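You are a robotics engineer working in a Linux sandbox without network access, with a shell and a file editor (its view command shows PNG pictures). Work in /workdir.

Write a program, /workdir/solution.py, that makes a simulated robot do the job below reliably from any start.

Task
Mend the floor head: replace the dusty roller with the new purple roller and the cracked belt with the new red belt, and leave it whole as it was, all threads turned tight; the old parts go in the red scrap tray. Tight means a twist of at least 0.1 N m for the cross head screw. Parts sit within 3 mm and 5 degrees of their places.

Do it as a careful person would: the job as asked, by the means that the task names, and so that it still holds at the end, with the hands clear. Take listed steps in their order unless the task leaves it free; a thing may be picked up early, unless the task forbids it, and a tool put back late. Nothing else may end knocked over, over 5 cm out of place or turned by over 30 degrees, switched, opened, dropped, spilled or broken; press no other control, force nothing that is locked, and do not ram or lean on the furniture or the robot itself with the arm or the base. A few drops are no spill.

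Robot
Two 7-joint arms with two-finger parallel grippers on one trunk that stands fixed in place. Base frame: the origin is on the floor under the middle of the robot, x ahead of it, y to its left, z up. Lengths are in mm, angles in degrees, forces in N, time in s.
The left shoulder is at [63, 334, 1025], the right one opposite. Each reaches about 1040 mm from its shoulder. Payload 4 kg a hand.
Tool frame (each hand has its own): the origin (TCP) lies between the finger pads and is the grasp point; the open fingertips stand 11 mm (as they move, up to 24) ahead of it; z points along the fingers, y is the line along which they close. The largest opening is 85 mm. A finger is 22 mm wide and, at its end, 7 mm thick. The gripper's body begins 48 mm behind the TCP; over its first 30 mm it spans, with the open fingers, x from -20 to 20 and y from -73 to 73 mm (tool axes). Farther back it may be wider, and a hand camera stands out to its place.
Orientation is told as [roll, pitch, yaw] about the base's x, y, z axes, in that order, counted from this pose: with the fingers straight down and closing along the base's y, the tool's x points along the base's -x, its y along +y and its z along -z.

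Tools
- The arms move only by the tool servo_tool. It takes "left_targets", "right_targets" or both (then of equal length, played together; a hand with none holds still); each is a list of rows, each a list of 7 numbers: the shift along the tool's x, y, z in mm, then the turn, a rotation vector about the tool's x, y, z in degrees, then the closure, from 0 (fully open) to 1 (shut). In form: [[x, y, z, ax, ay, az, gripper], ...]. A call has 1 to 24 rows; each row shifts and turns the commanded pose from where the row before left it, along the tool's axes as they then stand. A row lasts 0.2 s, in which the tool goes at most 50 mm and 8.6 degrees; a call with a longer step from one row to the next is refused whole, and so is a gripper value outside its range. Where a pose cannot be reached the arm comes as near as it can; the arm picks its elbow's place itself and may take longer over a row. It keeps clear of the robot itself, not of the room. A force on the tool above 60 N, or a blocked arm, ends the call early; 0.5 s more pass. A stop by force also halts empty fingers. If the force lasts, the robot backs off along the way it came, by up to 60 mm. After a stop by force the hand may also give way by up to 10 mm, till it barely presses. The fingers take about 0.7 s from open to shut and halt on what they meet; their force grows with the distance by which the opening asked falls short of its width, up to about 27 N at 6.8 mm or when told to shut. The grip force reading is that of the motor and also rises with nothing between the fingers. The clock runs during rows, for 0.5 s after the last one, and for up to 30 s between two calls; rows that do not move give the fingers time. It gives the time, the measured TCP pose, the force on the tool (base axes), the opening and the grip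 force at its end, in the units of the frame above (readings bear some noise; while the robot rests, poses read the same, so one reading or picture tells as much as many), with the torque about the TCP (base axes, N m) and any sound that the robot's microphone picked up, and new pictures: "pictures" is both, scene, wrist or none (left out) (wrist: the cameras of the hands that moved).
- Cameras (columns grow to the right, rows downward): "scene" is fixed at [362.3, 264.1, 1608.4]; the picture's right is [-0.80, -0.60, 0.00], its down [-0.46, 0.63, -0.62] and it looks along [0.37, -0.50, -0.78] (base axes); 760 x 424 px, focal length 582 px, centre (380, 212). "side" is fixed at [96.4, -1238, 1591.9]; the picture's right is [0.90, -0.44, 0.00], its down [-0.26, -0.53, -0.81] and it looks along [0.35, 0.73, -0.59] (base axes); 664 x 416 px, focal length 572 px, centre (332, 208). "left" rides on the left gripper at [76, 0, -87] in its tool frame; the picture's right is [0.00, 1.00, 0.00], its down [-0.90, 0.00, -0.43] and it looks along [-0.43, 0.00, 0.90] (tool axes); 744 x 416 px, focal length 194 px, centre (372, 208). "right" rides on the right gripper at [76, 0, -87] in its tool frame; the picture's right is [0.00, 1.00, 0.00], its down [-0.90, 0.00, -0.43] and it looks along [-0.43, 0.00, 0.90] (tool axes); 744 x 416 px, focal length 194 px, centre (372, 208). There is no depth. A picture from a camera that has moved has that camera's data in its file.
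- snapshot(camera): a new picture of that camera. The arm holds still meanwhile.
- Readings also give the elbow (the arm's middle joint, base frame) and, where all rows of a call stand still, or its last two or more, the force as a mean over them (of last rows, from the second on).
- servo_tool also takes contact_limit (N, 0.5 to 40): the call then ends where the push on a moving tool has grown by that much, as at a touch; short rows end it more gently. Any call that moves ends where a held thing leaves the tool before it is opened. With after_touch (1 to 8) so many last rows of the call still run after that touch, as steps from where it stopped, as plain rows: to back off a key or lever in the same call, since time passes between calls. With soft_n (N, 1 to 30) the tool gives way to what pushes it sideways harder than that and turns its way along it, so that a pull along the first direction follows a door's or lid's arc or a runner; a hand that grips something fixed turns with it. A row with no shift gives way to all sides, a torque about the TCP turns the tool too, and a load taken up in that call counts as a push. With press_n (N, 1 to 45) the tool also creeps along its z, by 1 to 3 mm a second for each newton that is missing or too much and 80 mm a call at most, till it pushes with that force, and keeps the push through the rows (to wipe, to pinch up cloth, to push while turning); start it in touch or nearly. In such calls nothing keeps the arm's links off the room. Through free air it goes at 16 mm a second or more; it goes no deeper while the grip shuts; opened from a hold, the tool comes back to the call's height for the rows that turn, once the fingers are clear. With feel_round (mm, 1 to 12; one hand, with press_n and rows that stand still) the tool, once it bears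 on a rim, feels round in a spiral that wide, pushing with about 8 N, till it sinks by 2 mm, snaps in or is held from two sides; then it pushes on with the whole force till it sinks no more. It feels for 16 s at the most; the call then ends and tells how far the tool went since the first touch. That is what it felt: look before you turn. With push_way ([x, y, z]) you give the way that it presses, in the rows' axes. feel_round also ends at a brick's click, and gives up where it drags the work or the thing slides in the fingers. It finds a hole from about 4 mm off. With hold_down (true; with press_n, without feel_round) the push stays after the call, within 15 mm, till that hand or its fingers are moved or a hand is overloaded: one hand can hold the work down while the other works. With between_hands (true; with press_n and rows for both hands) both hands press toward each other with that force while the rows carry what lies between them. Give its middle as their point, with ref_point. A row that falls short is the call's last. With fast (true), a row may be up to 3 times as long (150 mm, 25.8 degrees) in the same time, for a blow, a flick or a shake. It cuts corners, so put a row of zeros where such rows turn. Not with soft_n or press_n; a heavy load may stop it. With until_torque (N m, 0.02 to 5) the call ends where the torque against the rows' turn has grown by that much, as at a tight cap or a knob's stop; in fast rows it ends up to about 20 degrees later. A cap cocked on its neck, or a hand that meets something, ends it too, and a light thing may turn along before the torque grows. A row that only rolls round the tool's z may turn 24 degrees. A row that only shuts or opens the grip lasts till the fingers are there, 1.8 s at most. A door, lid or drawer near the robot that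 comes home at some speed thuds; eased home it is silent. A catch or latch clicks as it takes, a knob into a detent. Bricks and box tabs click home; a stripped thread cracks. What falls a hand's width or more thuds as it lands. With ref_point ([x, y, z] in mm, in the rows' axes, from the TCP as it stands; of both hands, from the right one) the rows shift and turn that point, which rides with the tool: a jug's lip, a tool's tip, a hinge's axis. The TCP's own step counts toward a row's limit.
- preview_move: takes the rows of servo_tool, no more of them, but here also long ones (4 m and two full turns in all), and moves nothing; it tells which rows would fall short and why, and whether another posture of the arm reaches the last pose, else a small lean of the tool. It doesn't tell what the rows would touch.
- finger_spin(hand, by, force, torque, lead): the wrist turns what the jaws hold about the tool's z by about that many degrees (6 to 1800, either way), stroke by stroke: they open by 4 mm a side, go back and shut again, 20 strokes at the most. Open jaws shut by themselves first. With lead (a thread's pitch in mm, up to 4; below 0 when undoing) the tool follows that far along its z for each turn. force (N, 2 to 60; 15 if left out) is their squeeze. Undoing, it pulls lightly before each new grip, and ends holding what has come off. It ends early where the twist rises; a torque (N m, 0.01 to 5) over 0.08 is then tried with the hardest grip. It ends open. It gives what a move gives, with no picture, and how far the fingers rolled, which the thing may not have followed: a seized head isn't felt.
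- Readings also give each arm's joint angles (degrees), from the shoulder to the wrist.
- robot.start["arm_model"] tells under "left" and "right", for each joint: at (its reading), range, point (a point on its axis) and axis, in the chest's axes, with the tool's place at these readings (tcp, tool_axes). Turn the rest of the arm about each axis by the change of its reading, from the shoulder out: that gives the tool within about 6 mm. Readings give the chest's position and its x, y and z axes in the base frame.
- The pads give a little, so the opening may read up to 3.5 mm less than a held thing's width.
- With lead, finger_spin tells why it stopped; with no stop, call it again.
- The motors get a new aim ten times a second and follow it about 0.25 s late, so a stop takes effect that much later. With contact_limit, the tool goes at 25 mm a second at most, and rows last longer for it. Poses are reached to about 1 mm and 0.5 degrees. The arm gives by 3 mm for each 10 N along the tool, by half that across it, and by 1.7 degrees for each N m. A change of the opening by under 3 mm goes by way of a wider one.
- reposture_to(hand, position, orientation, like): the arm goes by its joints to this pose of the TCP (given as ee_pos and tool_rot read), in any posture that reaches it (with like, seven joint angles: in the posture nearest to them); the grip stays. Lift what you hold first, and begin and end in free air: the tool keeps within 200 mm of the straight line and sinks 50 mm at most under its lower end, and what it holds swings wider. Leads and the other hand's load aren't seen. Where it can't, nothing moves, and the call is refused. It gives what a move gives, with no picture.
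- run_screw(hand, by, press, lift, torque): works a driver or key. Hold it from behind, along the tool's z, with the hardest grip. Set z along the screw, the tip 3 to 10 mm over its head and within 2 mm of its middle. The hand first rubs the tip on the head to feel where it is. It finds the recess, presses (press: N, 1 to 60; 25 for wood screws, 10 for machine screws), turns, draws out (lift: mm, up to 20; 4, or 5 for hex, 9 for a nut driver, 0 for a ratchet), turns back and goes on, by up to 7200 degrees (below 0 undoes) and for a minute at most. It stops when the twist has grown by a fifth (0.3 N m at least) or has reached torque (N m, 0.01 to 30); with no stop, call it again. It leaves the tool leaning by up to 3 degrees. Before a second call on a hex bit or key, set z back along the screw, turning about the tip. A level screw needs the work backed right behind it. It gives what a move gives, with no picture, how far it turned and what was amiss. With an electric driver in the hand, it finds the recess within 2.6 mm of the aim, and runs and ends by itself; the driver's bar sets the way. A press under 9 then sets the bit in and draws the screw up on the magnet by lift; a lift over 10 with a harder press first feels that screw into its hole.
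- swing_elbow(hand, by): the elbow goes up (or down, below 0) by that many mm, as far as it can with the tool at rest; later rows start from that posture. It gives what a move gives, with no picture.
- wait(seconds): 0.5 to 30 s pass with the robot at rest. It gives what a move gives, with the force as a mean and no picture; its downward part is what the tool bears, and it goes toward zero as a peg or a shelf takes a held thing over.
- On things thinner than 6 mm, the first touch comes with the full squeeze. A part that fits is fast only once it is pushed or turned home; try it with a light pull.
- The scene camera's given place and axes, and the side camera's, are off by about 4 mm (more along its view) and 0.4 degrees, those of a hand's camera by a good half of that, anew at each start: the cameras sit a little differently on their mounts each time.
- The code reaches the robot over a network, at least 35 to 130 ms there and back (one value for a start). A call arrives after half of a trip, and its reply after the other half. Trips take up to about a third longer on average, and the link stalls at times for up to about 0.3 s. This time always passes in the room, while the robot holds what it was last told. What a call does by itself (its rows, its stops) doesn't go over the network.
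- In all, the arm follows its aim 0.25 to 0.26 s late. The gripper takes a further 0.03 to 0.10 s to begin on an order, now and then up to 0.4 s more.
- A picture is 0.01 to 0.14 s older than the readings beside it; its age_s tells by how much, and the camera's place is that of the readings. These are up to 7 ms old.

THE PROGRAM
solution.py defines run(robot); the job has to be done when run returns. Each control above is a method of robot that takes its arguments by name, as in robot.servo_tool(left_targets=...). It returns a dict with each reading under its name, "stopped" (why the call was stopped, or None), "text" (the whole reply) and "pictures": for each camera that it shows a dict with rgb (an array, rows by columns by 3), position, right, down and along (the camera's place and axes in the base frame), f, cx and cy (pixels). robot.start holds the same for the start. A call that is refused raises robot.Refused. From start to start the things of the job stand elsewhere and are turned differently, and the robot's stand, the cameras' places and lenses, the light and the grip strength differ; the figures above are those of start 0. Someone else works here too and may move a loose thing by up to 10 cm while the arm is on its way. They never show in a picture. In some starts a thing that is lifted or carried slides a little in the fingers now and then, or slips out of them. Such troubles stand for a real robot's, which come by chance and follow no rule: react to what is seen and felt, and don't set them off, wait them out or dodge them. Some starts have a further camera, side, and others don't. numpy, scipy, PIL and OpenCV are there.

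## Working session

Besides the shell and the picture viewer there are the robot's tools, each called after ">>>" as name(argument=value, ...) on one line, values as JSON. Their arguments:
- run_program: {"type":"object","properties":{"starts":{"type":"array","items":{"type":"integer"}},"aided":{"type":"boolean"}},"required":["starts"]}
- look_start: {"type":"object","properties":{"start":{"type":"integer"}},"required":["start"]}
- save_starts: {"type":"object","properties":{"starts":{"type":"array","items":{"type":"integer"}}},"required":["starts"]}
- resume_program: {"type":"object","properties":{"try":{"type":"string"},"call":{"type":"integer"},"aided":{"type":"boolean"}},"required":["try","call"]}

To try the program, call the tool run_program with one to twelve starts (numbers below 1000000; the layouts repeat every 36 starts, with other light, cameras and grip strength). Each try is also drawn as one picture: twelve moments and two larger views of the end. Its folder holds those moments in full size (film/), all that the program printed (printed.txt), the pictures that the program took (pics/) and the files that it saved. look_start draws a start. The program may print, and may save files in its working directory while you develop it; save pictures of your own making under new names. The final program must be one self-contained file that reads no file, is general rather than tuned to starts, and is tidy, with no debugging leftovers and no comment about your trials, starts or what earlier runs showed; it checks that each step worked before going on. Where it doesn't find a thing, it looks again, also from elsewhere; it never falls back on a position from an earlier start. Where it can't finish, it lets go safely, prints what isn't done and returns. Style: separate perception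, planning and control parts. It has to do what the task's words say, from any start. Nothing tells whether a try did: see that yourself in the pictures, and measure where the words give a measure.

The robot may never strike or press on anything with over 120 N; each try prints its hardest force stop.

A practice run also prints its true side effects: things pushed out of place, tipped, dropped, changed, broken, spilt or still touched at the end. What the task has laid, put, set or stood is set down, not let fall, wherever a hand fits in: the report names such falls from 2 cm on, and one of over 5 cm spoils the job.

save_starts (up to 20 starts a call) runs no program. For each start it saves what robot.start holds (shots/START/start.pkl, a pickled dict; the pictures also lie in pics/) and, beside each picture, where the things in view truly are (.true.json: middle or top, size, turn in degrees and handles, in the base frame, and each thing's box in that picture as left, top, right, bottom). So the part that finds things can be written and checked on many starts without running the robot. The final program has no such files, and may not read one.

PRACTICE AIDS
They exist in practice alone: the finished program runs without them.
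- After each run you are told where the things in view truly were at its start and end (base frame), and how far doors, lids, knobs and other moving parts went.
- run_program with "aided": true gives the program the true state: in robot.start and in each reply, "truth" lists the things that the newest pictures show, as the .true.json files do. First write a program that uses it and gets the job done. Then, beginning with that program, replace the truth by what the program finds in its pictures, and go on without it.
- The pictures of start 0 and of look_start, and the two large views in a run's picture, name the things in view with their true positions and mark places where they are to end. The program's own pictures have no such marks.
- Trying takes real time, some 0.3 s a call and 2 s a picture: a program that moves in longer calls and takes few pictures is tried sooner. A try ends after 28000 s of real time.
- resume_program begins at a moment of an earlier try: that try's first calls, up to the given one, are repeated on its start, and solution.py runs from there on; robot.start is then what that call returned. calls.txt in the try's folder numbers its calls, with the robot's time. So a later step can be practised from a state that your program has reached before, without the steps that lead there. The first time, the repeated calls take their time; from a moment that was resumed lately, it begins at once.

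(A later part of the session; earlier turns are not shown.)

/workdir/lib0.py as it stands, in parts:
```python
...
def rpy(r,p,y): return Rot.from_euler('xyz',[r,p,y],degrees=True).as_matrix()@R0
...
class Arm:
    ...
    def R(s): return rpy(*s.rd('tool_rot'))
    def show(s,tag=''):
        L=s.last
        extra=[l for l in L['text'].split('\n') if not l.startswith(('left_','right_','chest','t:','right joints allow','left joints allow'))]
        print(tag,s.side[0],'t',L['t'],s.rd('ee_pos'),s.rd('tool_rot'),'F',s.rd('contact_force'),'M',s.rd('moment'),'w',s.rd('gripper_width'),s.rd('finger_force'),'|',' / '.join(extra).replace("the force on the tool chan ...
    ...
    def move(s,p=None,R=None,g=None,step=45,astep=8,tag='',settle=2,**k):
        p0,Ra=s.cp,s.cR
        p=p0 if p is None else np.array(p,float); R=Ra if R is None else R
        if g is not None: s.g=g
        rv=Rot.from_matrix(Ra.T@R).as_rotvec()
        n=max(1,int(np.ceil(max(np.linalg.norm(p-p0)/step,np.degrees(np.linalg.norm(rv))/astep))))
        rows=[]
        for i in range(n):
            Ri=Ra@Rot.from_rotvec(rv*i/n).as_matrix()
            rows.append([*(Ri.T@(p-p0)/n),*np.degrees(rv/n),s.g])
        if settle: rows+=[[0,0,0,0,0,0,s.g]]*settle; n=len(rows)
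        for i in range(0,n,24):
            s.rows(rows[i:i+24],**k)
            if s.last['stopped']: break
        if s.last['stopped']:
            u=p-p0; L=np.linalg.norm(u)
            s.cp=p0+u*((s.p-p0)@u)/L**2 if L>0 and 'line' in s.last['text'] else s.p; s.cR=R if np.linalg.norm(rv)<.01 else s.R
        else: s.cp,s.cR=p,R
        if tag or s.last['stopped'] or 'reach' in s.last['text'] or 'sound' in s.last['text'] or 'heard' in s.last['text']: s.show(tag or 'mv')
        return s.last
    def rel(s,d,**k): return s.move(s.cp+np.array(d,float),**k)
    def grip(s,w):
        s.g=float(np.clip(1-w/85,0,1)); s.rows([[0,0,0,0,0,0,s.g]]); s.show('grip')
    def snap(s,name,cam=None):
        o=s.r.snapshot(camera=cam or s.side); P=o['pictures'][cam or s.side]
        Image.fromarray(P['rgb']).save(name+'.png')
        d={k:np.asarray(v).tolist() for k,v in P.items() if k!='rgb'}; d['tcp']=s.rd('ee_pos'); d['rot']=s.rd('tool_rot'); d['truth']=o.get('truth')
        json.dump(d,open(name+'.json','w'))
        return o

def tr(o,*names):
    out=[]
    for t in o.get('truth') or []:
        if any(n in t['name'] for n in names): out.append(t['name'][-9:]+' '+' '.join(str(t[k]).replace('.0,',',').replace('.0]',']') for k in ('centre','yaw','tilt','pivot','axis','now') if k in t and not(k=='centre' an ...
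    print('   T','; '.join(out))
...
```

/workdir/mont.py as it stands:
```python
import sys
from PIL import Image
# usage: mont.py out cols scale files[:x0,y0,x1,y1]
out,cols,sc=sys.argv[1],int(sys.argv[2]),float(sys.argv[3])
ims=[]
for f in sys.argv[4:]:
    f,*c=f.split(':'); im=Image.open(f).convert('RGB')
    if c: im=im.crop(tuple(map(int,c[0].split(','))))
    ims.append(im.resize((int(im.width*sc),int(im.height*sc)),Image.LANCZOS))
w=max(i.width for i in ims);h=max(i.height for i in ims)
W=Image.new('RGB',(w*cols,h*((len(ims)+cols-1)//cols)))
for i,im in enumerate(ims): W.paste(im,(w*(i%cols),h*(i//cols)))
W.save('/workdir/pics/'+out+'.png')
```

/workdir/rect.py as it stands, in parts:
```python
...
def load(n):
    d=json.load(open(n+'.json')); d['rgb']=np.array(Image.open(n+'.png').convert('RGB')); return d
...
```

>>> resume_program(try="010_start26", call=72, aided=true)

```text
start 26: the program ran to its end; ended at 197 s after 50 calls; force stops 0; side effects: fh roll is still touched; picture: runs/011_start26/film.png
truly, at the start (base frame, mm): purple roller middle [552.0, -248.0, 743.0], turned -90.0 degrees; red belt middle [584.0, -435.0, 741.0], turned -90.0 degrees; yellow belt cover middle [685.0, -146.0, 767.0], turned -90.0 degrees; grey sole plate middle [685.0, -263.0, 786.0], turned -90.0 degrees; dusty roller middle [647.0, -253.0, 760.0], turned -90.0 degrees; scrap top [658.0, -570.0, 724.0], turned -90.0 degrees; electric cross screwdriver middle [829.0, -460.0, 879.0], turned -90.0 degrees; red scrap tray middle [658.0, -570.0, 732.0], turned -90.0 degrees; yellow bristle strip middle [610.0, -725.0, 785.0], turned -90.0 degrees
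truly, at the end (base frame, mm): purple roller middle [552.0, -246.0, 833.0], turned -90.0 degrees; red belt middle [584.0, -435.0, 741.0], turned -90.0 degrees; yellow belt cover middle [662.0, -70.0, 752.0], turned -89.0 degrees; grey sole plate middle [591.0, -31.0, 730.0], turned 0.0 degrees; cross head screw middle [516.0, -23.0, 726.0], turned -90.0 degrees; dusty roller middle [647.0, -253.0, 760.0], turned -90.0 degrees; cracked belt middle [676.0, -149.0, 760.0], turned -90.0 degrees; scrap top [657.0, -573.0, 724.0], turned -90.0 degrees; electric cross screwdriver middle [829.0, -462.0, 879.0], turned -90.0 degrees; leaflet middle [897.0, -170.0, 868.0], turned -89.0 degrees; red scrap tray middle [657.0, -573.0, 732.0], turned -90.0 degrees; blue mailer right inner wall middle [560.0, 381.0, 721.0], turned to 0.0 degrees (shut 90.0, open 0.0); blue mailer right front ear middle [476.0, 461.0, 721.0], turned to -0.0 degrees (shut 90.0, open 0.0); blue mailer right wall top middle [560.0, 415.0, 721.0], turned to 0.0 degrees (shut 90.0, open 0.0); address label middle [713.0, 250.0, 795.0], turned -90.0 degrees; blue mailer right outer wall middle [560.0, 450.0, 721.0], turned to -0.0 degrees (shut 90.0, open 0.0)
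truly, parts that move: blue mailer right inner wall turns from 90 (shut) to 0 (open) degrees: 0 at the start, 0 to 0 on the way, 0 at the end; blue mailer right wall top turns from 90 (shut) to 0 (open) degrees: 0 at the start, 0 to 0 on the way, 0 at the end; blue mailer right front ear turns from 90 (shut) to 0 (open) degrees: -0 at the start, -0 to -0 on the way, -0 at the end; way bar (green end pushed in: it drives in; red: o slides from -5 (shut) to 5 (open) mm: -5 at the start, -5 to -5 on the way, -5 at the end; electric cross screwdriver shaft turns from 0 (shut) to 360 (open) degrees: 9805.6 at the start, 9805.6 to 9805.6 on the way, 9805.6 at the end; blue mailer right outer wall turns from 90 (shut) to 0 (open) degrees: -0 at the start, -0 to -0 on the way, -0 at the end
806.6] [-0.1, -0.1, 0.6] F [-0.9, 0.1, -0.5] M [0.01, 0.0, -0.02] w 15.2 0.1 | 
dn r t 134.3 [742.7, -286.9, 804.4] [0.0, -0.1, 0.6] F [-0.7, 0.0, -0.7] M [-0.02, -0.01, -0.02] w 15.2 0.2 | stopped in row 3 (right hand): touch
grip r t 141.0 [744.2, -286.0, 804.1] [-0.4, -0.5, 0.6] F [-4.8, 0.8, 29.0] M [0.0, 0.42, -0.01] w 1.1 5.0 | 
pull r t 142.7 [744.3, -285.9, 804.1] [-0.5, -0.4, 0.5] F [-5.4, -3.8, 26.2] M [-0.05, 0.4, 0.1] w 0.8 4.1 | 
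pull r t 144.5 [744.3, -285.5, 803.9] [-0.7, -0.4, 0.4] F [-6.4, -6.6, 28.4] M [-0.15, 0.42, 0.08] w 0.4 2.9 | 
pull r t 146.2 [744.4, -284.7, 804.0] [-1.2, -0.4, 0.1] F [-6.0, -11.7, 27.9] M [-0.31, 0.36, 0.16] w 1.4 4.8 | 
pull r t 147.9 [744.3, -284.2, 804.1] [-1.5, -0.4, 0.0] F [-4.9, -14.3, 27.6] M [-0.35, 0.4, 0.18] w 2.1 5.3 | 
   T cked belt [676, -149, 760] -90.0 0
mv r t 149.3 [743.9, -271.7, 804.0] [-0.9, 0.1, 0.8] F [-0.9, 0.4, 0.0] M [0.0, 0.03, -0.03] w 0.0 0.1 | stopped in row 3 (right hand): the held thing left the tool; the commanded pose is now the measured one
   T cked belt [676, -149, 760] -90.0 0
grip r t 158.4 [603.0, -542.2, 748.9] [-0.9, 0.0, 0.8] F [0.2, -0.1, -0.9] M [-0.01, 0.04, 0.0] w 29.7 0.1 | 
   T 
x r t 164.5 [646.4, -267.6, 809.1] [0.1, 1.1, 90.7] F [0.0, 0.3, -0.7] M [-0.05, 0.02, 0.01] w 34.6 0.1 | 
dn r t 166.5 [646.7, -268.7, 797.2] [0.0, 1.1, 90.7] F [0.2, 0.8, 0.1] M [0.0, 0.02, 0.02] w 34.6 0.1 | stopped in row 6 (right hand): touch
grip r t 167.6 [647.6, -268.7, 802.5] [-0.2, 0.9, 90.7] F [0.4, -1.2, 8.0] M [0.08, 0.03, 0.0] w 0.0 12.2 | 
   T ty roller [647, -253, 760] -90.0 0
up r t 169.3 [646.6, -268.2, 803.2] [0.1, 1.0, 90.7] F [0.1, 0.0, -0.2] M [0.0, -0.02, 0.02] w 0.0 18.1 | stopped in row 5 (right hand): the held thing left the tool; the commanded pose is now the measured one
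up r t 171.2 [646.5, -267.3, 813.6] [0.0, 1.1, 90.7] F [0.1, 0.2, 0.0] M [-0.01, -0.03, 0.0] w 0.0 17.9 | 
up r t 173.2 [646.5, -267.3, 823.8] [0.0, 1.1, 90.7] F [0.0, 0.0, 0.2] M [-0.01, -0.02, 0.01] w 0.0 17.6 | 
   T ty roller [647, -253, 760] -90.0 0
grip r t 185.5 [649.2, -590.5, 750.6] [-1.0, 0.3, 0.9] F [0.4, 0.7, -0.2] M [-0.01, 0.01, 0.01] w 40.0 0.1 | 
   T ty roller [647, -253, 760] -90.0 0
x r t 192.5 [552.5, -265.5, 760.8] [-0.1, 0.9, 90.4] F [-0.4, 0.2, 0.3] M [0.02, -0.01, 0.0] w 50.0 0.0 | 
grip r t 194.4 [552.5, -265.5, 761.1] [-0.1, 0.9, 90.4] F [-0.8, 0.1, 0.1] M [-0.02, 0.03, 0.01] w 36.8 21.7 | 
   T le roller [552, -248, 743] -90.0 0
   T le roller [552, -246, 833] -90.0 0
```

```bash
cd /workdir; cd $(ls -d runs/* | tail -1); head -c -1900 printed.txt; python3 ../../mont.py m 2 1 a0.png a2.png a4.png a6.png a8.png a10.png
```

```text
x r t 124.1 [661.1, -64.2, 871.0] [-0.1, 0.0, 0.2] F [0.0, 0.5, -0.5] M [0.03, 0.02, 0.0] w 12.0 21.9 | right hand out of reach, approached as far as the arm can: row 2 (row 2: joint 7 at its end (1 is at the shoulder); short by 34.0 mm and 0.0 degrees)
mv r t 126.9 [661.4, -62.8, 796.6] [-0.1, -0.1, 0.1] F [-1.5, -0.2, 1.1] M [0.04, 0.02, 0.01] w 12.0 21.8 | stopped in row 3 (right hand): touch
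grip r t 128.1 [661.4, -62.8, 796.6] [-0.1, -0.1, 0.1] F [-0.2, 0.3, 0.0] M [0.0, -0.04, -0.03] w 35.1 0.1 | 
   T elt cover [662, -70, 752] -89.0 14
x r t 132.9 [741.5, -286.6, 806.6] [-0.1, -0.1, 0.6] F [-0.9, 0.1, -0.5] M [0.01, 0.0, -0.02] w 15.2 0.1 | 
dn r t 134.3 [742.7, -286.9, 804.4] [0.0, -0.1, 0.6] F [-0.7, 0.0, -0.7] M [-0.02, -0.01, -0.02] w 15.2 0.2 | stopped in row 3 (right hand): touch
grip r t 141.0 [744.2, -286.0, 804.1] [-0.4, -0.5, 0.6] F [-4.8, 0.8, 29.0] M [0.0, 0.42, -0.01] w 1.1 5.0 | 
pull r t 142.7 [744.3, -285.9, 804.1] [-0.5, -0.4, 0.5] F [-5.4, -3.8, 26.2] M [-0.05, 0.4, 0.1] w 0.8 4.1 | 
pull r t 144.5 [744.3, -285.5, 803.9] [-0.7, -0.4, 0.4] F [-6.4, -6.6, 28.4] M [-0.15, 0.42, 0.08] w 0.4 2.9 | 
pull r t 146.2 [744.4, -284.7, 804.0] [-1
```

View /workdir/pics/m.png

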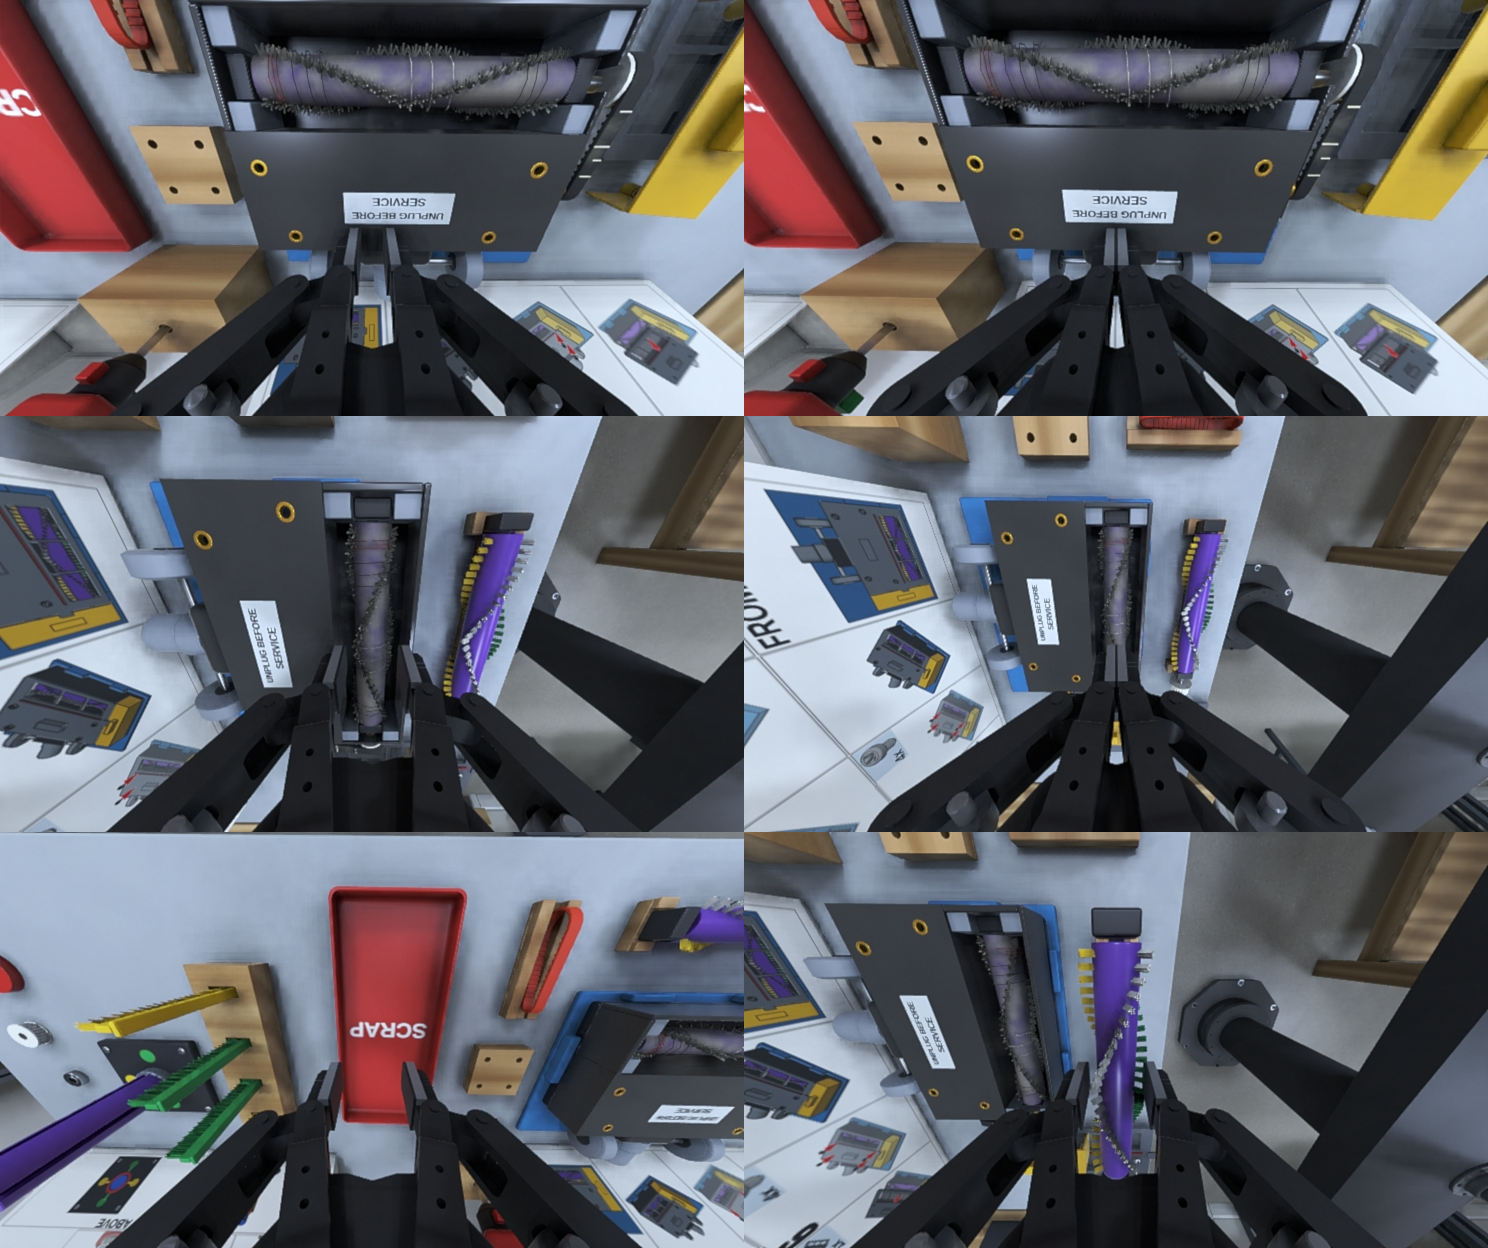

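```bash
cd /workdir; python3 - <<'E'
s=open('lib0.py').read()
s=s.replace("        else: s.cp,s.cR=p,R\n","        elif 'out of reach' in s.last['text']: s.show('SHORT'); raise SystemExit\n        else: s.cp,s.cR=p,R\n")
open('lib0.py','w').write(s)
E
cat > x.py <<'E'
def run(robot):
    A=Arm(robot,'right'); B=Arm(robot,'left')
    A.cp=np.array([685,-145,869.]); A.cR=rpy(0,0,0); Z=rpy(0,0,0); Q=rpy(0,0,90); H=rpy(0,0,180)
    B.move([380,250,1050]); A.last=B.last
    A.move([685,-145,870],rpy(0,0,50)); A.move([735,-20,870],rpy(0,-15,0)@Q,tag='x'); A.move([735,-20,815],step=20)
    A.move([540,-420,870],Q); A.move([515,-430,795],step=20)
    A.rel([0,0,-30],step=2,contact_limit=3,settle=0); A.grip(35); A.rel([0,0,80]);  tr(A.snap('a7'),'cover')
    A.move([681,-149,830],H,g=1-15/85); A.move([681,-149,805],tag='x'); A.snap('a0')
    A.move([681,-149,770],step=3,contact_limit=3,settle=0,tag='dn'); A.move([681,-149,783]); A.grip(0)
    for i in range(4): A.rel([0,4,0],step=1,tag='pull')
    tr(A.snap('a1'),'cracked'); A.rel([0,0,70],step=10); tr(A.snap('a2'),'cracked')
    A.move([640,-340,850],Q); A.move([600,-540,850],Z); A.move([600,-540,775],step=15); A.rel([0,0,-30],step=2,contact_limit=2,settle=0); A.grip(30); A.rel([0,0,90]); tr(A.snap('a3'),'cracked')
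    A.move([647,-268,850],Q,g=1-39/85); A.move([647,-268,810],Q,tag='x'); A.snap('a4')
    for i in range(4): A.rel([0,0,-8],step=2,soft_n=1,tag='dn')
    A.grip(0); tr(A.snap('a5'),'dusty')
    for i in range(3): A.rel([0,0,10],step=2,tag='up')
    A.rel([0,0,50],step=10); tr(A.snap('a6'),'dusty')
E
sed -i 's/A.move(\[735,-20,870\].*$//' x.py
cat lib0.py x.py > solution.py
```

```text
(no output)
```

>>> resume_program(try="010_start26", call=72, aided=true)

```text
start 26: the program ran to its end; ended at 185 s after 42 calls; force stops 0; side effects: none; picture: runs/012_start26/film.png
truly, at the start (base frame, mm): purple roller middle [552.0, -248.0, 743.0], turned -90.0 degrees; red belt middle [584.0, -435.0, 741.0], turned -90.0 degrees; yellow belt cover middle [685.0, -146.0, 767.0], turned -90.0 degrees; grey sole plate middle [685.0, -263.0, 786.0], turned -90.0 degrees; dusty roller middle [647.0, -253.0, 760.0], turned -90.0 degrees; scrap top [658.0, -570.0, 724.0], turned -90.0 degrees; electric cross screwdriver middle [829.0, -460.0, 879.0], turned -90.0 degrees; red scrap tray middle [658.0, -570.0, 732.0], turned -90.0 degrees; yellow bristle strip middle [610.0, -725.0, 785.0], turned -90.0 degrees
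truly, at the end (base frame, mm): purple roller middle [552.0, -248.0, 743.0], turned -90.0 degrees; red belt middle [584.0, -435.0, 741.0], turned -90.0 degrees; yellow belt cover middle [519.0, -430.0, 747.0], turned 0.0 degrees; grey sole plate middle [591.0, -31.0, 730.0], turned 0.0 degrees; dusty roller middle [647.0, -253.0, 771.0], turned -90.0 degrees; cracked belt middle [676.0, -145.0, 758.0], turned -89.0 degrees; scrap top [657.0, -565.0, 724.0], turned -92.0 degrees; leaflet middle [897.0, -170.0, 868.0], turned -89.0 degrees; electric cross screwdriver middle [829.0, -462.0, 879.0], turned -90.0 degrees; red scrap tray middle [657.0, -565.0, 732.0], turned -92.0 degrees; blue mailer right inner wall middle [560.0, 381.0, 721.0], turned to 0.0 degrees (shut 90.0, open 0.0); blue mailer right front ear middle [476.0, 461.0, 721.0], turned to -0.0 degrees (shut 90.0, open 0.0); blue mailer right wall top middle [560.0, 415.0, 721.0], turned to 0.0 degrees (shut 90.0, open 0.0); address label middle [713.0, 250.0, 795.0], turned -90.0 degrees; blue mailer right outer wall middle [560.0, 450.0, 721.0], turned to -0.0 degrees (shut 90.0, open 0.0)
truly, parts that move: way bar (green end pushed in: it drives in; red: o slides from -5 (shut) to 5 (open) mm: -5 at the start, -5 to -5 on the way, -5 at the end; electric cross screwdriver shaft turns from 0 (shut) to 360 (open) degrees: 9805.6 at the start, 9805.6 to 9805.6 on the way, 9805.6 at the end; blue mailer right inner wall turns from 90 (shut) to 0 (open) degrees: 0 at the start, 0 to 0 on the way, 0 at the end; blue mailer right front ear turns from 90 (shut) to 0 (open) degrees: -0 at the start, -0 to -0 on the way, -0 at the end; blue mailer right wall top turns from 90 (shut) to 0 (open) degrees: 0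 at the start, 0 to 0 on the way, 0 at the end; blue mailer right outer wall turns from 90 (shut) to 0 (open) degrees: -0 at the start, -0 to -0 on the way, -0 at the end
.7, 788.1] [-0.2, 0.1, 89.9] F [-0.3, 0.5, -0.6] M [0.01, -0.01, 0.03] w 35.3 0.0 | 
   T elt cover [519, -430, 747] 0.0 0
x r t 136.6 [680.9, -150.1, 803.9] [0.2, -0.1, -179.9] F [-0.6, 0.2, -0.1] M [-0.02, 0.0, -0.01] w 14.9 0.1 | 
dn r t 138.2 [680.6, -150.1, 798.3] [0.3, -0.1, -179.9] F [0.3, -1.1, 0.4] M [-0.03, 0.0, -0.02] w 14.9 0.2 | stopped in row 4 (right hand): touch
grip r t 140.3 [682.4, -156.2, 797.6] [0.8, 0.2, 179.6] F [-7.6, -8.5, 21.6] M [-0.36, 0.27, -0.05] w 0.0 17.7 | 
pull r t 142.0 [684.5, -151.6, 795.0] [0.4, 0.3, 179.8] F [-2.0, -6.5, 15.6] M [-0.13, 0.22, 0.06] w 0.0 12.2 | 
pull r t 143.8 [685.3, -147.4, 795.1] [0.4, 0.5, 179.9] F [0.1, -5.6, 15.6] M [-0.14, 0.15, 0.06] w 0.0 12.4 | 
pull r t 145.5 [685.1, -140.6, 794.0] [0.2, 0.6, 179.9] F [1.8, -2.7, 12.3] M [-0.14, 0.13, 0.05] w 0.0 17.5 | 
pull r t 147.3 [684.9, -136.0, 792.3] [0.1, 0.6, 179.9] F [1.7, -1.5, 10.3] M [-0.08, 0.01, 0.03] w 0.0 17.6 | 
   T cked belt [676, -147, 759] -89.0 16
   T cked belt [676, -147, 759] -89.0 15
mv r t 162.5 [601.3, -540.5, 747.7] [-0.2, 0.0, 0.1] F [0.5, 0.2, -0.7] M [0.05, -0.02, 0.02] w 0.0 17.7 | stopped in row 15 (right hand): touch
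grip r t 163.7 [601.3, -540.6, 747.7] [-0.2, 0.0, 0.1] F [-0.3, -1.0, -0.4] M [0.0, 0.03, -0.02] w 30.1 0.0 | 
   T cked belt [676, -147, 759] -89.0 15
x r t 169.7 [647.5, -269.6, 805.9] [-0.1, 0.2, 90.0] F [1.1, -0.2, 0.0] M [0.03, -0.03, -0.01] w 38.7 0.0 | 
dn r t 171.6 [647.0, -270.0, 801.6] [-0.2, 0.1, 90.0] F [1.8, -0.5, 1.0] M [0.03, -0.06, 0.0] w 38.7 0.1 | 
dn r t 173.4 [647.2, -270.1, 801.2] [-0.7, -0.1, 90.0] F [-0.8, -0.3, 5.1] M [-0.01, -0.12, -0.01] w 39.1 0.0 | 
dn r t 175.1 [646.7, -269.7, 797.7] [-1.3, 0.3, 90.0] F [0.1, 0.5, 1.9] M [-0.01, -0.01, -0.02] w 38.5 0.1 | 
dn r t 176.9 [646.6, -269.8, 797.3] [-0.6, 0.1, 90.0] F [-0.2, -0.8, 2.9] M [0.0, 0.14, 0.01] w 38.5 0.0 | 
grip r t 178.0 [646.5, -269.9, 797.7] [-0.5, 0.1, 90.0] F [-0.2, 0.3, 3.7] M [-0.01, 0.07, 0.04] w 33.6 22.4 | 
   T ty roller [647, -253, 767] -90.0 4
up r t 180.2 [646.2, -269.9, 803.8] [-0.8, 0.1, 90.1] F [5.8, 0.0, -3.4] M [0.05, -0.18, 0.08] w 33.6 21.5 | 
up r t 182.1 [645.1, -269.6, 815.9] [-0.5, 0.2, 89.8] F [0.6, 0.2, -2.4] M [-0.02, -0.03, -0.06] w 33.6 22.3 | 
up r t 183.5 [645.1, -268.9, 822.2] [-0.5, 0.1, 90.0] F [-0.2, -0.5, -0.8] M [-0.01, -0.02, 0.01] w 0.1 17.8 | stopped in row 5 (right hand): the held thing left the tool; the commanded pose is now the measured one
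   T ty roller [647, -253, 771] -90.0 8
```

```bash
cd /workdir; cd $(ls -d runs/* | tail -1); head -c -1900 printed.txt; tail -1 calls.txt; python3 ../../mont.py m 2 1 a0.png a2.png a5.png a6.png
```

```text
mv r t 129.4 [516.3, -430.7, 788.1] [-0.2, 0.1, 89.9] F [0.0, -0.1, 0.0] M [0.06, 0.01, 0.0] w 12.0 21.4 | stopped in row 6 (right hand): touch
grip r t 130.5 [516.3, -430.7, 788.1] [-0.2, 0.1, 89.9] F [-0.3, 0.5, -0.6] M [0.01, -0.01, 0.03] w 35.3 0.0 | 
   T elt cover [519, -430, 747] 0.0 0
x r t 136.6 [680.9, -150.1, 803.9] [0.2, -0.1, -179.9] F [-0.6, 0.2, -0.1] M [-0.02, 0.0, -0.01] w 14.9 0.1 | 
dn r t 138.2 [680.6, -150.1, 798.3] [0.3, -0.1, -179.9] F [0.3, -1.1, 0.4] M [-0.03, 0.0, -0.02] w 14.9 0.2 | stopped in row 4 (right hand): touch
grip r t 140.3 [682.4, -156.2, 797.6] [0.8, 0.2, 179.6] F [-7.6, -8.5, 21.6] M [-0.36, 0.27, -0.05] w 0.0 17.7 | 
pull r t 142.0 [684.5, -151.6, 795.0] [0.4, 0.3, 179.8] F [-2.0, -6.5, 15.6] M [-0.13, 0.22, 0.06] w 0.0 114 185.4 s snapshot
```

View /workdir/pics/m.png

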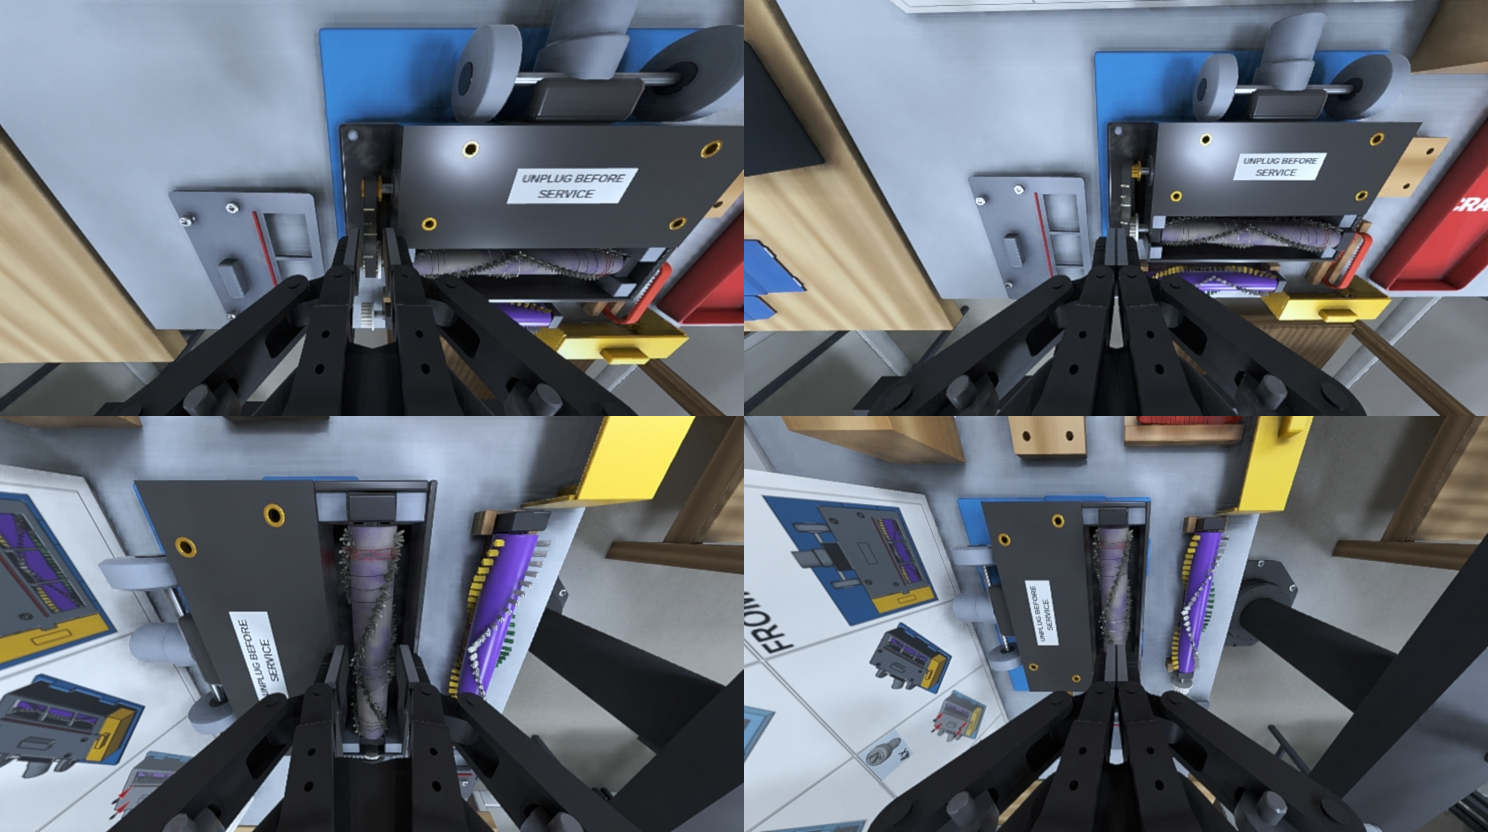

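```bash
cd /workdir; python3 - <<'E'
import pickle,numpy as np,cv2
from lib0 import rpy
from scipy.spatial.transform import Rotation as Rot
ref=None
for s in list(range(10))+[26]:
    d=pickle.load(open(f'shots/{s}/start.pkl','rb')); out=''
    for h in('right','left'):
        P=d['pictures'][h]; R=rpy(*d[h+'_tool_rot']); o=R.T@(P['position']-np.array(d[h+'_ee_pos']))
        g=P['rgb'].astype(float).mean(2)
        def edge(v):
            dv=np.abs(np.diff(v)); i=dv.argmax(); a=max(0,i-2); w=dv[a:i+3]; return (w*np.arange(a,a+len(w))).sum()/w.sum()
        out+=f"{h[0]} {o.round(1)} {(R.T@P['along']).round(4)} {(R.T@P['right']).round(4)} {80+edge(g[405,80:110]):.1f} {634+edge(g[405,634:664]):.1f} {330+edge(g[330:352,345]):.1f} | "
    print(s,out)
E
cat > x.py <<'E'
def run(robot):
    A=Arm(robot,'right'); Z=rpy(0,0,0)
    A.move([700,-400,850],Z,g=1); A.move([700,-380,815],tag='x')
    for y in (-370,-375,-377,-379,-380,-381,-382,-383,-385,-388,-392):
        A.move([700,y,A.cp[2]+4]); z=A.cp[2]
        A.rel([0,0,-30],step=1.5,contact_limit=2,settle=0); A.rel([0,0,4])
E
cat lib0.py x.py > solution.py
```

```text
0 r [ 74.9   1.4 -86.9] [-4.296e-01  9.000e-04  9.030e-01] [ 2.e-04  1.e+00 -9.e-04] 95.1 639.8 331.6 | l [ 75.7   0.  -87.2] [-0.4296  0.001   0.903 ] [ 1.0e-04  1.0e+00 -1.1e-03] 80.4 658.9 337.9 | 
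1 r [ 76.    0.8 -86.9] [-4.311e-01 -8.000e-04  9.024e-01] [0.0011 1.     0.0014] 80.5 649.9 335.1 | l [ 75.8   0.1 -87.5] [-4.314e-01 -4.000e-04  9.022e-01] [5.e-04 1.e+00 7.e-04] 87.6 661.7 331.2 | 
2 r [ 74.8   0.4 -86.9] [-4.302e-01 -4.000e-04  9.027e-01] [-1.4e-03  1.0e+00 -2.0e-04] 88.7 649.8 336.6 | l [ 75.8   0.1 -87.2] [-4.301e-01 -7.000e-04  9.027e-01] [-0.0015  1.      0.    ] 80.7 635.9 345.6 | 
3 r [ 75.1  -0.9 -87.4] [-4.291e-01 -3.000e-04  9.033e-01] [-1.e-04  1.e+00  3.e-04] 89.7 661.4 339.1 | l [ 75.5   0.3 -87.1] [-4.297e-01  2.000e-04  9.030e-01] [-2.e-04  1.e+00 -3.e-04] 80.5 661.1 340.2 | 
4 r [ 77.    0.3 -86.7] [-0.4302 -0.0015  0.9027] [-3.0e-04  1.0e+00  1.6e-03] 86.4 656.3 344.6 | l [ 75.8  -0.1 -87.6] [-0.4296 -0.0011  0.903 ] [-2.e-04  1.e+00  1.e-03] 97.6 661.1 346.3 | 
5 r [ 75.2  -0.9 -86.9] [-0.4315 -0.0021  0.9022] [-0.002   1.      0.0013] 101.6 660.3 330.4 | l [ 75.4  -0.2 -87.3] [-4.306e-01 -8.000e-04  9.026e-01] [-1.3e-03  1.0e+00  4.0e-04] 93.9 644.1 336.9 | 
6 r [ 75.7   0.9 -86.9] [-4.299e-01 -3.000e-04  9.029e-01] [1.e-04 1.e+00 4.e-04] 81.1 634.5 346.2 | l [ 75.9   0.  -87. ] [-4.306e-01  4.000e-04  9.026e-01] [-1.e-04  1.e+00 -4.e-04] 94.9 650.1 337.3 | 
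7 r [ 74.6   0.1 -86.9] [-4.310e-01  1.000e-04  9.024e-01] [-1.e-04  1.e+00 -1.e-04] 97.2 641.8 340.2 | l [ 75.6   0.1 -87.3] [-4.315e-01  4.000e-04  9.021e-01] [-7.e-04  1.e+00 -8.e-04] 81.2 647.9 339.5 | 
8 r [ 75.9   1.5 -86.7] [-4.307e-01 -3.000e-04  9.025e-01] [-1.4e-03  1.0e+00 -4.0e-04] 95.4 657.9 347.1 | l [ 75.8   0.3 -87.3] [-4.306e-01 -1.000e-04  9.026e-01] [-1.3e-03  1.0e+00 -6.0e-04] 82.1 651.0 344.8 | 
9 r [ 75.9   1.4 -86.8] [-4.284e-01 -4.000e-04  9.035e-01] [-5.e-04  1.e+00  2.e-04] 90.9 649.2 332.1 | l [ 76.8  -0.1 -86.7] [-4.289e-01 -3.000e-04  9.033e-01] [-4.e-04  1.e+00  1.e-04] 86.5 659.8 331.7 | 
26 r [ 76.8  -0.8 -87.1] [-4.292e-01 -5.000e-04  9.032e-01] [-3.e-04  1.e+00  4.e-04] 88.0 657.1 340.5 | l [ 75.8  -0.2 -87.6] [-4.296e-01 -1.000e-04  9.031e-01] [-7.e-04  1.e+00 -2.e-04] 97.1 661.5 336.6 | 
```

>>> resume_program(try="012_start26", call=79)

```text
start 26: the program ran to its end; ended at 191 s after 35 calls; force stops 0; side effects: none; picture: runs/013_start26/film.png
truly, at the start (base frame, mm): purple roller middle [552.0, -248.0, 743.0], turned -90.0 degrees; red belt middle [584.0, -435.0, 741.0], turned -90.0 degrees; yellow belt cover middle [685.0, -146.0, 767.0], turned -90.0 degrees; grey sole plate middle [685.0, -263.0, 786.0], turned -90.0 degrees; dusty roller middle [647.0, -253.0, 760.0], turned -90.0 degrees; scrap top [658.0, -570.0, 724.0], turned -90.0 degrees; electric cross screwdriver middle [829.0, -460.0, 879.0], turned -90.0 degrees; red scrap tray middle [658.0, -570.0, 732.0], turned -90.0 degrees; yellow bristle strip middle [610.0, -725.0, 785.0], turned -90.0 degrees
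truly, at the end (base frame, mm): purple roller middle [552.0, -248.0, 743.0], turned -90.0 degrees; red belt middle [584.0, -435.0, 741.0], turned -90.0 degrees; yellow belt cover middle [519.0, -430.0, 747.0], turned 0.0 degrees; grey sole plate middle [591.0, -31.0, 730.0], turned 0.0 degrees; dusty roller middle [647.0, -253.0, 760.0], turned -90.0 degrees; cracked belt middle [676.0, -149.0, 760.0], turned -90.0 degrees; scrap top [658.0, -570.0, 724.0], turned -90.0 degrees; red scrap tray middle [658.0, -570.0, 732.0], turned -90.0 degrees; electric cross screwdriver middle [829.0, -462.0, 879.0], turned -90.0 degrees; leaflet middle [897.0, -170.0, 868.0], turned -89.0 degrees; green bristle strip middle [710.0, -725.0, 785.0], turned -90.0 degrees; green bristle strip middle [660.0, -725.0, 785.0], turned -90.0 degrees; yellow bristle strip middle [760.0, -725.0, 785.0], turned -90.0 degrees; yellow bristle strip middle [610.0, -725.0, 785.0], turned -90.0 degrees; blue mailer right inner wall middle [560.0, 381.0, 721.0], turned to 0.0 degrees (shut 90.0, open 0.0); blue mailer right front ear middle [476.0, 461.0, 721.0], turned to -0.0 degrees (shut 90.0, open 0.0)
truly, parts that move: way bar (green end pushed in: it drives in; red: o slides from -5 (shut) to 5 (open) mm: -5 at the start, -5 to -5 on the way, -5 at the end; electric cross screwdriver shaft turns from 0 (shut) to 360 (open) degrees: 9805.6 at the start, 9805.6 to 9805.6 on the way, 9805.6 at the end; blue mailer right inner wall turns from 90 (shut) to 0 (open) degrees: 0 at the start, 0 to 0 on the way, 0 at the end; blue mailer right front ear turns from 90 (shut) to 0 (open) degrees: -0 at the start, -0 to -0 on the way, -0 at the end
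x r t 136.4 [700.1, -379.0, 816.3] [-0.1, 0.2, 0.2] F [-1.2, -0.6, 0.8] M [-0.04, -0.01, 0.01] w 0.0 17.3 | 
mv r t 140.8 [700.1, -369.9, 803.9] [-0.1, 0.2, 0.2] F [-1.1, 0.0, 0.4] M [0.0, 0.0, 0.0] w 0.0 17.5 | stopped in row 14 (right hand): touch
mv r t 145.4 [700.5, -374.1, 800.8] [-0.2, 0.2, 0.2] F [0.0, -1.1, 0.1] M [-0.03, 0.01, -0.03] w 0.0 17.3 | stopped in row 9 (right hand): touch
mv r t 150.2 [700.9, -376.1, 798.0] [-0.1, 0.2, 0.2] F [0.1, 0.1, -0.1] M [0.01, 0.0, -0.04] w 0.0 17.5 | stopped in row 10 (right hand): touch
mv r t 154.6 [701.4, -377.7, 797.9] [-0.1, 0.2, 0.2] F [-0.4, -0.1, 0.3] M [0.0, -0.01, 0.01] w 0.0 17.0 | stopped in row 8 (right hand): touch
mv r t 159.0 [701.5, -378.5, 797.9] [-0.1, 0.2, 0.2] F [-0.8, -0.4, 0.9] M [0.02, -0.04, -0.01] w 0.0 16.9 | stopped in row 8 (right hand): touch
mv r t 164.1 [701.0, -380.7, 790.9] [-0.2, 0.2, 0.1] F [-0.9, -1.7, -2.0] M [-0.05, 0.04, -0.04] w 0.0 16.7 | stopped in row 11 (right hand): touch
mv r t 171.1 [699.9, -381.1, 771.2] [-0.1, 0.2, 0.2] F [-0.5, -0.5, -0.1] M [0.01, 0.02, -0.01] w 0.0 17.0 | stopped in row 20 (right hand): touch
mv r t 175.9 [700.9, -381.9, 767.4] [-0.1, 0.2, 0.2] F [0.5, 0.1, 0.0] M [0.04, -0.02, 0.01] w 0.0 17.0 | stopped in row 10 (right hand): touch
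mv r t 180.8 [700.9, -384.0, 764.3] [-0.1, 0.2, 0.2] F [-0.5, 0.4, 0.3] M [0.0, 0.0, 0.03] w 0.0 17.0 | stopped in row 10 (right hand): touch
mv r t 185.3 [701.7, -386.0, 763.2] [-0.1, 0.2, 0.2] F [-0.1, -0.4, 0.0] M [0.02, -0.02, -0.04] w 0.0 17.5 | stopped in row 8 (right hand): touch
mv r t 190.1 [701.2, -391.0, 761.0] [-0.1, 0.2, 0.2] F [-0.2, 0.1, 0.6] M [0.03, 0.0, -0.01] w 0.0 16.8 | stopped in row 10 (right hand): touch
```

```bash
cd /workdir; cat >> lib0.py <<'E'
def tipto(A,p,R=None,ahead=24,**k):
    R=A.cR if R is None else R
    return A.move(np.array(p,float)-R[:,2]*ahead,R,**k)
Z=rpy(0,0,0); Q=rpy(0,0,90); H=rpy(0,0,180); W=rpy(0,0,270)
E
cat > x.py <<'E'
def run(robot):
    A=Arm(robot,'right')
    L=rpy(-18,0,0)@H; print(L[:,2])
    A.move([681,-149,830],H,g=1-17/85); tipto(A,[683,-149.5,782],L,tag='x'); A.snap('a0')
    tipto(A,[683,-150,766],step=2,contact_limit=3,settle=0,tag='dn')
    tipto(A,[683,-144.5,766],H,step=1,astep=2,tag='rot'); tr(A.snap('a1'),'cracked')
    tipto(A,[683,-144.5,745],step=2,contact_limit=4,settle=0,tag='dn');  tr(A.snap('a1'),'cracked')
    A.move(A.cp+[0,-3,0],g=1,step=1,tag='g'); A.grip(0); tr(A.snap('a1'),'cracked')
    for i in range(2): A.rel([0,7,0],step=1,tag='pull')
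    tr(A.snap('a1'),'cracked'); A.rel([0,0,80],step=10); tr(A.snap('a2'),'cracked')
    A.move([640,-340,850],Q); A.move([600,-550,850],Z); A.move([600,-550,765],step=15); A.rel([0,0,-30],step=2,contact_limit=2,settle=0); A.grip(25); A.rel([0,0,90]); tr(A.snap('a3'),'cracked')
    A.move([647,-148,850],Q,g=1-40/85); A.move([647,-148,810],Q,tag='x'); A.snap('a4')
    tipto(A,[647,-148,750],step=2,contact_limit=4,settle=0,tag='dn')
    A.grip(0); tr(A.snap('a5'),'dusty')
    for i in range(4): A.rel([0,0,10],step=2,tag='up'); tr(A.snap('a6'),'dusty')
    A.rel([0,0,50],step=10); tr(A.snap('a6'),'dusty')
E
cat lib0.py x.py > solution.py
cat > last.sh <<'E'
cd /workdir/$(cd /workdir; ls -d runs/* | tail -1); head -c -1950 printed.txt; echo; tail -1 calls.txt; [ -n "$1" ] && python3 /workdir/mont.py m "$@"
E
```

```text
(no output)
```

>>> resume_program(try="012_start26", call=79, aided=true)

```text
start 26: the program ran to its end; ended at 200 s after 41 calls; force stops 1, the hardest at 69 N; side effects: fh roll worn is still touched; picture: runs/014_start26/film.png
truly, at the start (base frame, mm): purple roller middle [552.0, -248.0, 743.0], turned -90.0 degrees; red belt middle [584.0, -435.0, 741.0], turned -90.0 degrees; yellow belt cover middle [685.0, -146.0, 767.0], turned -90.0 degrees; grey sole plate middle [685.0, -263.0, 786.0], turned -90.0 degrees; dusty roller middle [647.0, -253.0, 760.0], turned -90.0 degrees; scrap top [658.0, -570.0, 724.0], turned -90.0 degrees; electric cross screwdriver middle [829.0, -460.0, 879.0], turned -90.0 degrees; red scrap tray middle [658.0, -570.0, 732.0], turned -90.0 degrees; yellow bristle strip middle [610.0, -725.0, 785.0], turned -90.0 degrees
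truly, at the end (base frame, mm): purple roller middle [552.0, -250.0, 743.0], turned -90.0 degrees; red belt middle [584.0, -435.0, 741.0], turned -90.0 degrees; yellow belt cover middle [519.0, -430.0, 747.0], turned 0.0 degrees; grey sole plate middle [591.0, -31.0, 730.0], turned 0.0 degrees; cross head screw middle [516.0, -23.0, 726.0], turned -90.0 degrees; cross head screw middle [668.0, 25.0, 726.0], turned -150.0 degrees; dusty roller middle [646.0, -241.0, 803.0], turned -90.0 degrees; cracked belt middle [616.0, -562.0, 728.0], turned -94.0 degrees; scrap top [658.0, -571.0, 724.0], turned -90.0 degrees; leaflet middle [897.0, -170.0, 868.0], turned -89.0 degrees; electric cross screwdriver middle [829.0, -462.0, 879.0], turned -90.0 degrees; way bar (green end pushed in: it drives in; red: o middle [833.0, -461.0, 828.0], slid to -5.0 (shut -5.0, open 5.0); electric cross screwdriver shaft middle [828.0, -460.0, 775.0], turned to 9805.6 degrees (shut 0.0, open 360.0); blue mailer right inner wall middle [560.0, 381.0, 721.0], turned to 0.0 degrees (shut 90.0, open 0.0); blue mailer right front ear middle [476.0, 461.0, 721.0], turned to -0.0 degrees (shut 90.0, open 0.0); blue mailer right wall top middle [560.0, 415.0, 721.0], turned to 0.0 degrees (shut 90.0, open 0.0)
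truly, parts that move: way bar (green end pushed in: it drives in; red: o slides from -5 (shut) to 5 (open) mm: -5 at the start, -5 to -5 on the way, -5 at the end; electric cross screwdriver shaft turns from 0 (shut) to 360 (open) degrees: 9805.6 at the start, 9805.6 to 9805.6 on the way, 9805.6 at the end; blue mailer right inner wall turns from 90 (shut) to 0 (open) degrees: 0 at the start, 0 to 0 on the way, 0 at the end; blue mailer right front ear turns from 90 (shut) to 0 (open) degrees: -0 at the start, -0 to -0 on the way, -0 at the end; blue mailer right wall top turns from 90 (shut) to 0 (open) degrees: 0 at the start, 0 to 0 on the way, 0 at the end; blue mailer right outer wall turns from 90 (shut) to 0 (open) degrees: -0 at the start, -0 to -0 on the way, -0 at the end
, -179.6] F [0.3, 0.0, -0.6] M [0.01, -0.01, 0.0] w 17.2 0.1 | stops so far: 1, the hardest at 69 N
   T cked belt [676, -147, 760] -90.0 0
g r t 157.5 [685.4, -146.4, 769.4] [-0.8, 1.7, -179.6] F [-0.4, 0.5, -0.4] M [0.0, 0.02, 0.01] w 8.5 21.8 | stops so far: 1, the hardest at 69 N
grip r t 158.2 [685.5, -146.4, 769.4] [-0.8, 1.7, -179.6] F [0.7, -0.7, -0.4] M [-0.04, 0.01, 0.01] w 8.5 21.6 | stops so far: 1, the hardest at 69 N
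   T cked belt [676, -146, 760] -90.0 1
pull r t 160.8 [685.4, -139.6, 769.2] [-0.8, 1.7, -179.6] F [-1.5, -0.4, 0.1] M [-0.02, 0.0, -0.02] w 8.5 21.5 | stops so far: 1, the hardest at 69 N
pull r t 163.2 [685.6, -132.8, 769.3] [-0.8, 1.7, -179.6] F [-0.2, -0.5, 0.2] M [0.03, 0.02, 0.0] w 8.5 21.3 | stops so far: 1, the hardest at 69 N
   T cked belt [676, -133, 760] -90.0 1
   T cked belt [673, -134, 841] -90.0 1
mv r t 176.8 [605.6, -549.4, 748.5] [0.5, -1.7, 0.5] F [0.3, 0.0, 0.4] M [-0.04, -0.02, 0.0] w 8.5 21.3 | stops so far: 1, the hardest at 69 N / stopped in row 6 (right hand): touch
grip r t 177.8 [605.6, -549.4, 748.5] [0.5, -1.8, 0.5] F [-0.5, 0.4, -0.8] M [-0.03, -0.02, 0.0] w 25.3 0.2 | stops so far: 1, the hardest at 69 N
   T cked belt [616, -562, 728] -94.0 90
x r t 183.8 [648.5, -146.7, 816.3] [-1.7, -0.8, 90.4] F [0.0, -0.2, 0.3] M [0.01, 0.02, -0.02] w 40.0 0.0 | stops so far: 1, the hardest at 69 N
dn r t 188.1 [649.8, -147.9, 780.2] [-1.7, -0.8, 90.4] F [-0.2, -0.3, 0.5] M [0.01, -0.05, 0.01] w 40.0 0.0 | stops so far: 1, the hardest at 69 N
grip r t 189.1 [647.3, -147.9, 780.2] [-1.3, -0.8, 90.4] F [-4.4, -0.8, 1.9] M [0.0, 0.14, -0.08] w 30.8 22.2 | stops so far: 1, the hardest at 69 N
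   T ty roller [647, -253, 760] -90.0 0
up r t 191.2 [647.0, -148.2, 788.7] [-1.3, -0.8, 90.4] F [-4.7, -0.4, -2.1] M [0.05, 0.09, -0.04] w 30.8 21.8 | stops so far: 1, the hardest at 69 N
   T ty roller [647, -253, 765] -90.0 2
up r t 193.4 [646.9, -148.5, 796.7] [-1.3, -0.8, 90.4] F [-3.2, -2.0, -2.8] M [0.03, 0.04, 0.01] w 30.8 21.7 | stops so far: 1, the hardest at 69 N
   T ty roller [647, -253, 769] -90.0 5
up r t 195.6 [647.1, -149.0, 808.1] [-1.3, -0.7, 90.4] F [-3.0, -2.3, -2.6] M [0.03, 0.11, -0.01] w 30.8 22.3 | stops so far: 1, the hardest at 69 N
   T ty roller [647, -253, 775] -90.0 8
up r t 197.7 [648.6, -147.9, 820.8] [-1.7, -0.8, 90.3] F [-0.2, 0.4, -0.6] M [0.03, 0.06, -0.11] w 30.8 21.9 | stops so far: 1, the hardest at 69 N
   T ty roller [648, -251, 782] -90.0 12
   T ty roller [646, -241, 803] -90.0 30
```

```bash
bash /workdir/last.sh; cd /workdir; python3 mont.py m 4 3 shots/{0,1,2,3,4,5,8,9}/pics/000_right.png:300,320,450,380 shots/{0,1,2,3}/pics/000_left.png:300,320,450,380
```

```text
[0.         0.30901699 0.95105652]
x r t 139.4 [681.4, -146.4, 820.5] [124.1, 76.2, -45.6] F [-0.4, -0.5, -0.1] M [-0.06, 0.0, 0.06] w 17.2 0.0 | stops so far: 1, the hardest at 69 N / stopped in row 16 (right hand): the force on the tool passed its limit at 69 N (the readings are from after the stop); the commanded pose is now the measured one
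dn r t 140.7 [682.0, -146.3, 819.8] [129.3, 75.4, -40.3] F [-0.8, 0.1, 0.4] M [0.0, 0.11, -0.01] w 17.2 0.1 | stops so far: 1, the hardest at 69 N / stopped in row 3 (right hand): touch
rot r t 152.8 [684.1, -144.4, 789.1] [-0.8, 1.7, -179.6] F [0.0, 0.5, 0.4] M [0.0, -0.01, -0.04] w 17.2 0.0 | stops so far: 1, the hardest at 69 N
   T cked belt [676, -147, 760] -90.0 0
dn r t 155.7 [685.5, -143.8, 769.1] [-0.8, 1.7, -179.6] F [0.3, 0.0, -0.6] M [0.01, -0.01, 0.0] w 17.2 0.1 | stops so far: 1, the hardest at 69 N
   T cked belt [676, -147, 760] -90.0 0
g r t 157.5 [685.4, -146.4, 769.4] [-0.8, 1.7, -179.6] F [-0.4, 0.5, -0.4] M [0.0, 0.02, 0.01] w 8.5 21.8 | stops so far: 1, the hardest at 69 N
grip r t 158.2 [685.5, -146.4, 769.4] [-0.8, 1.7, -179.6] F [0.7, -0.7, -0.4] M [-0.04, 0.01, 0.01] w 8.5 21.6 | stops so far: 1, the hardest at 69 N
   T cked belt [676, -146, 760] -90.0 1
pull r t 160.8 [685.4, -139.6, 769.2] [-0.8, 1.7, -179.6] F [-1.5, -0.4, 0.
120 199.9 s snapshot
```

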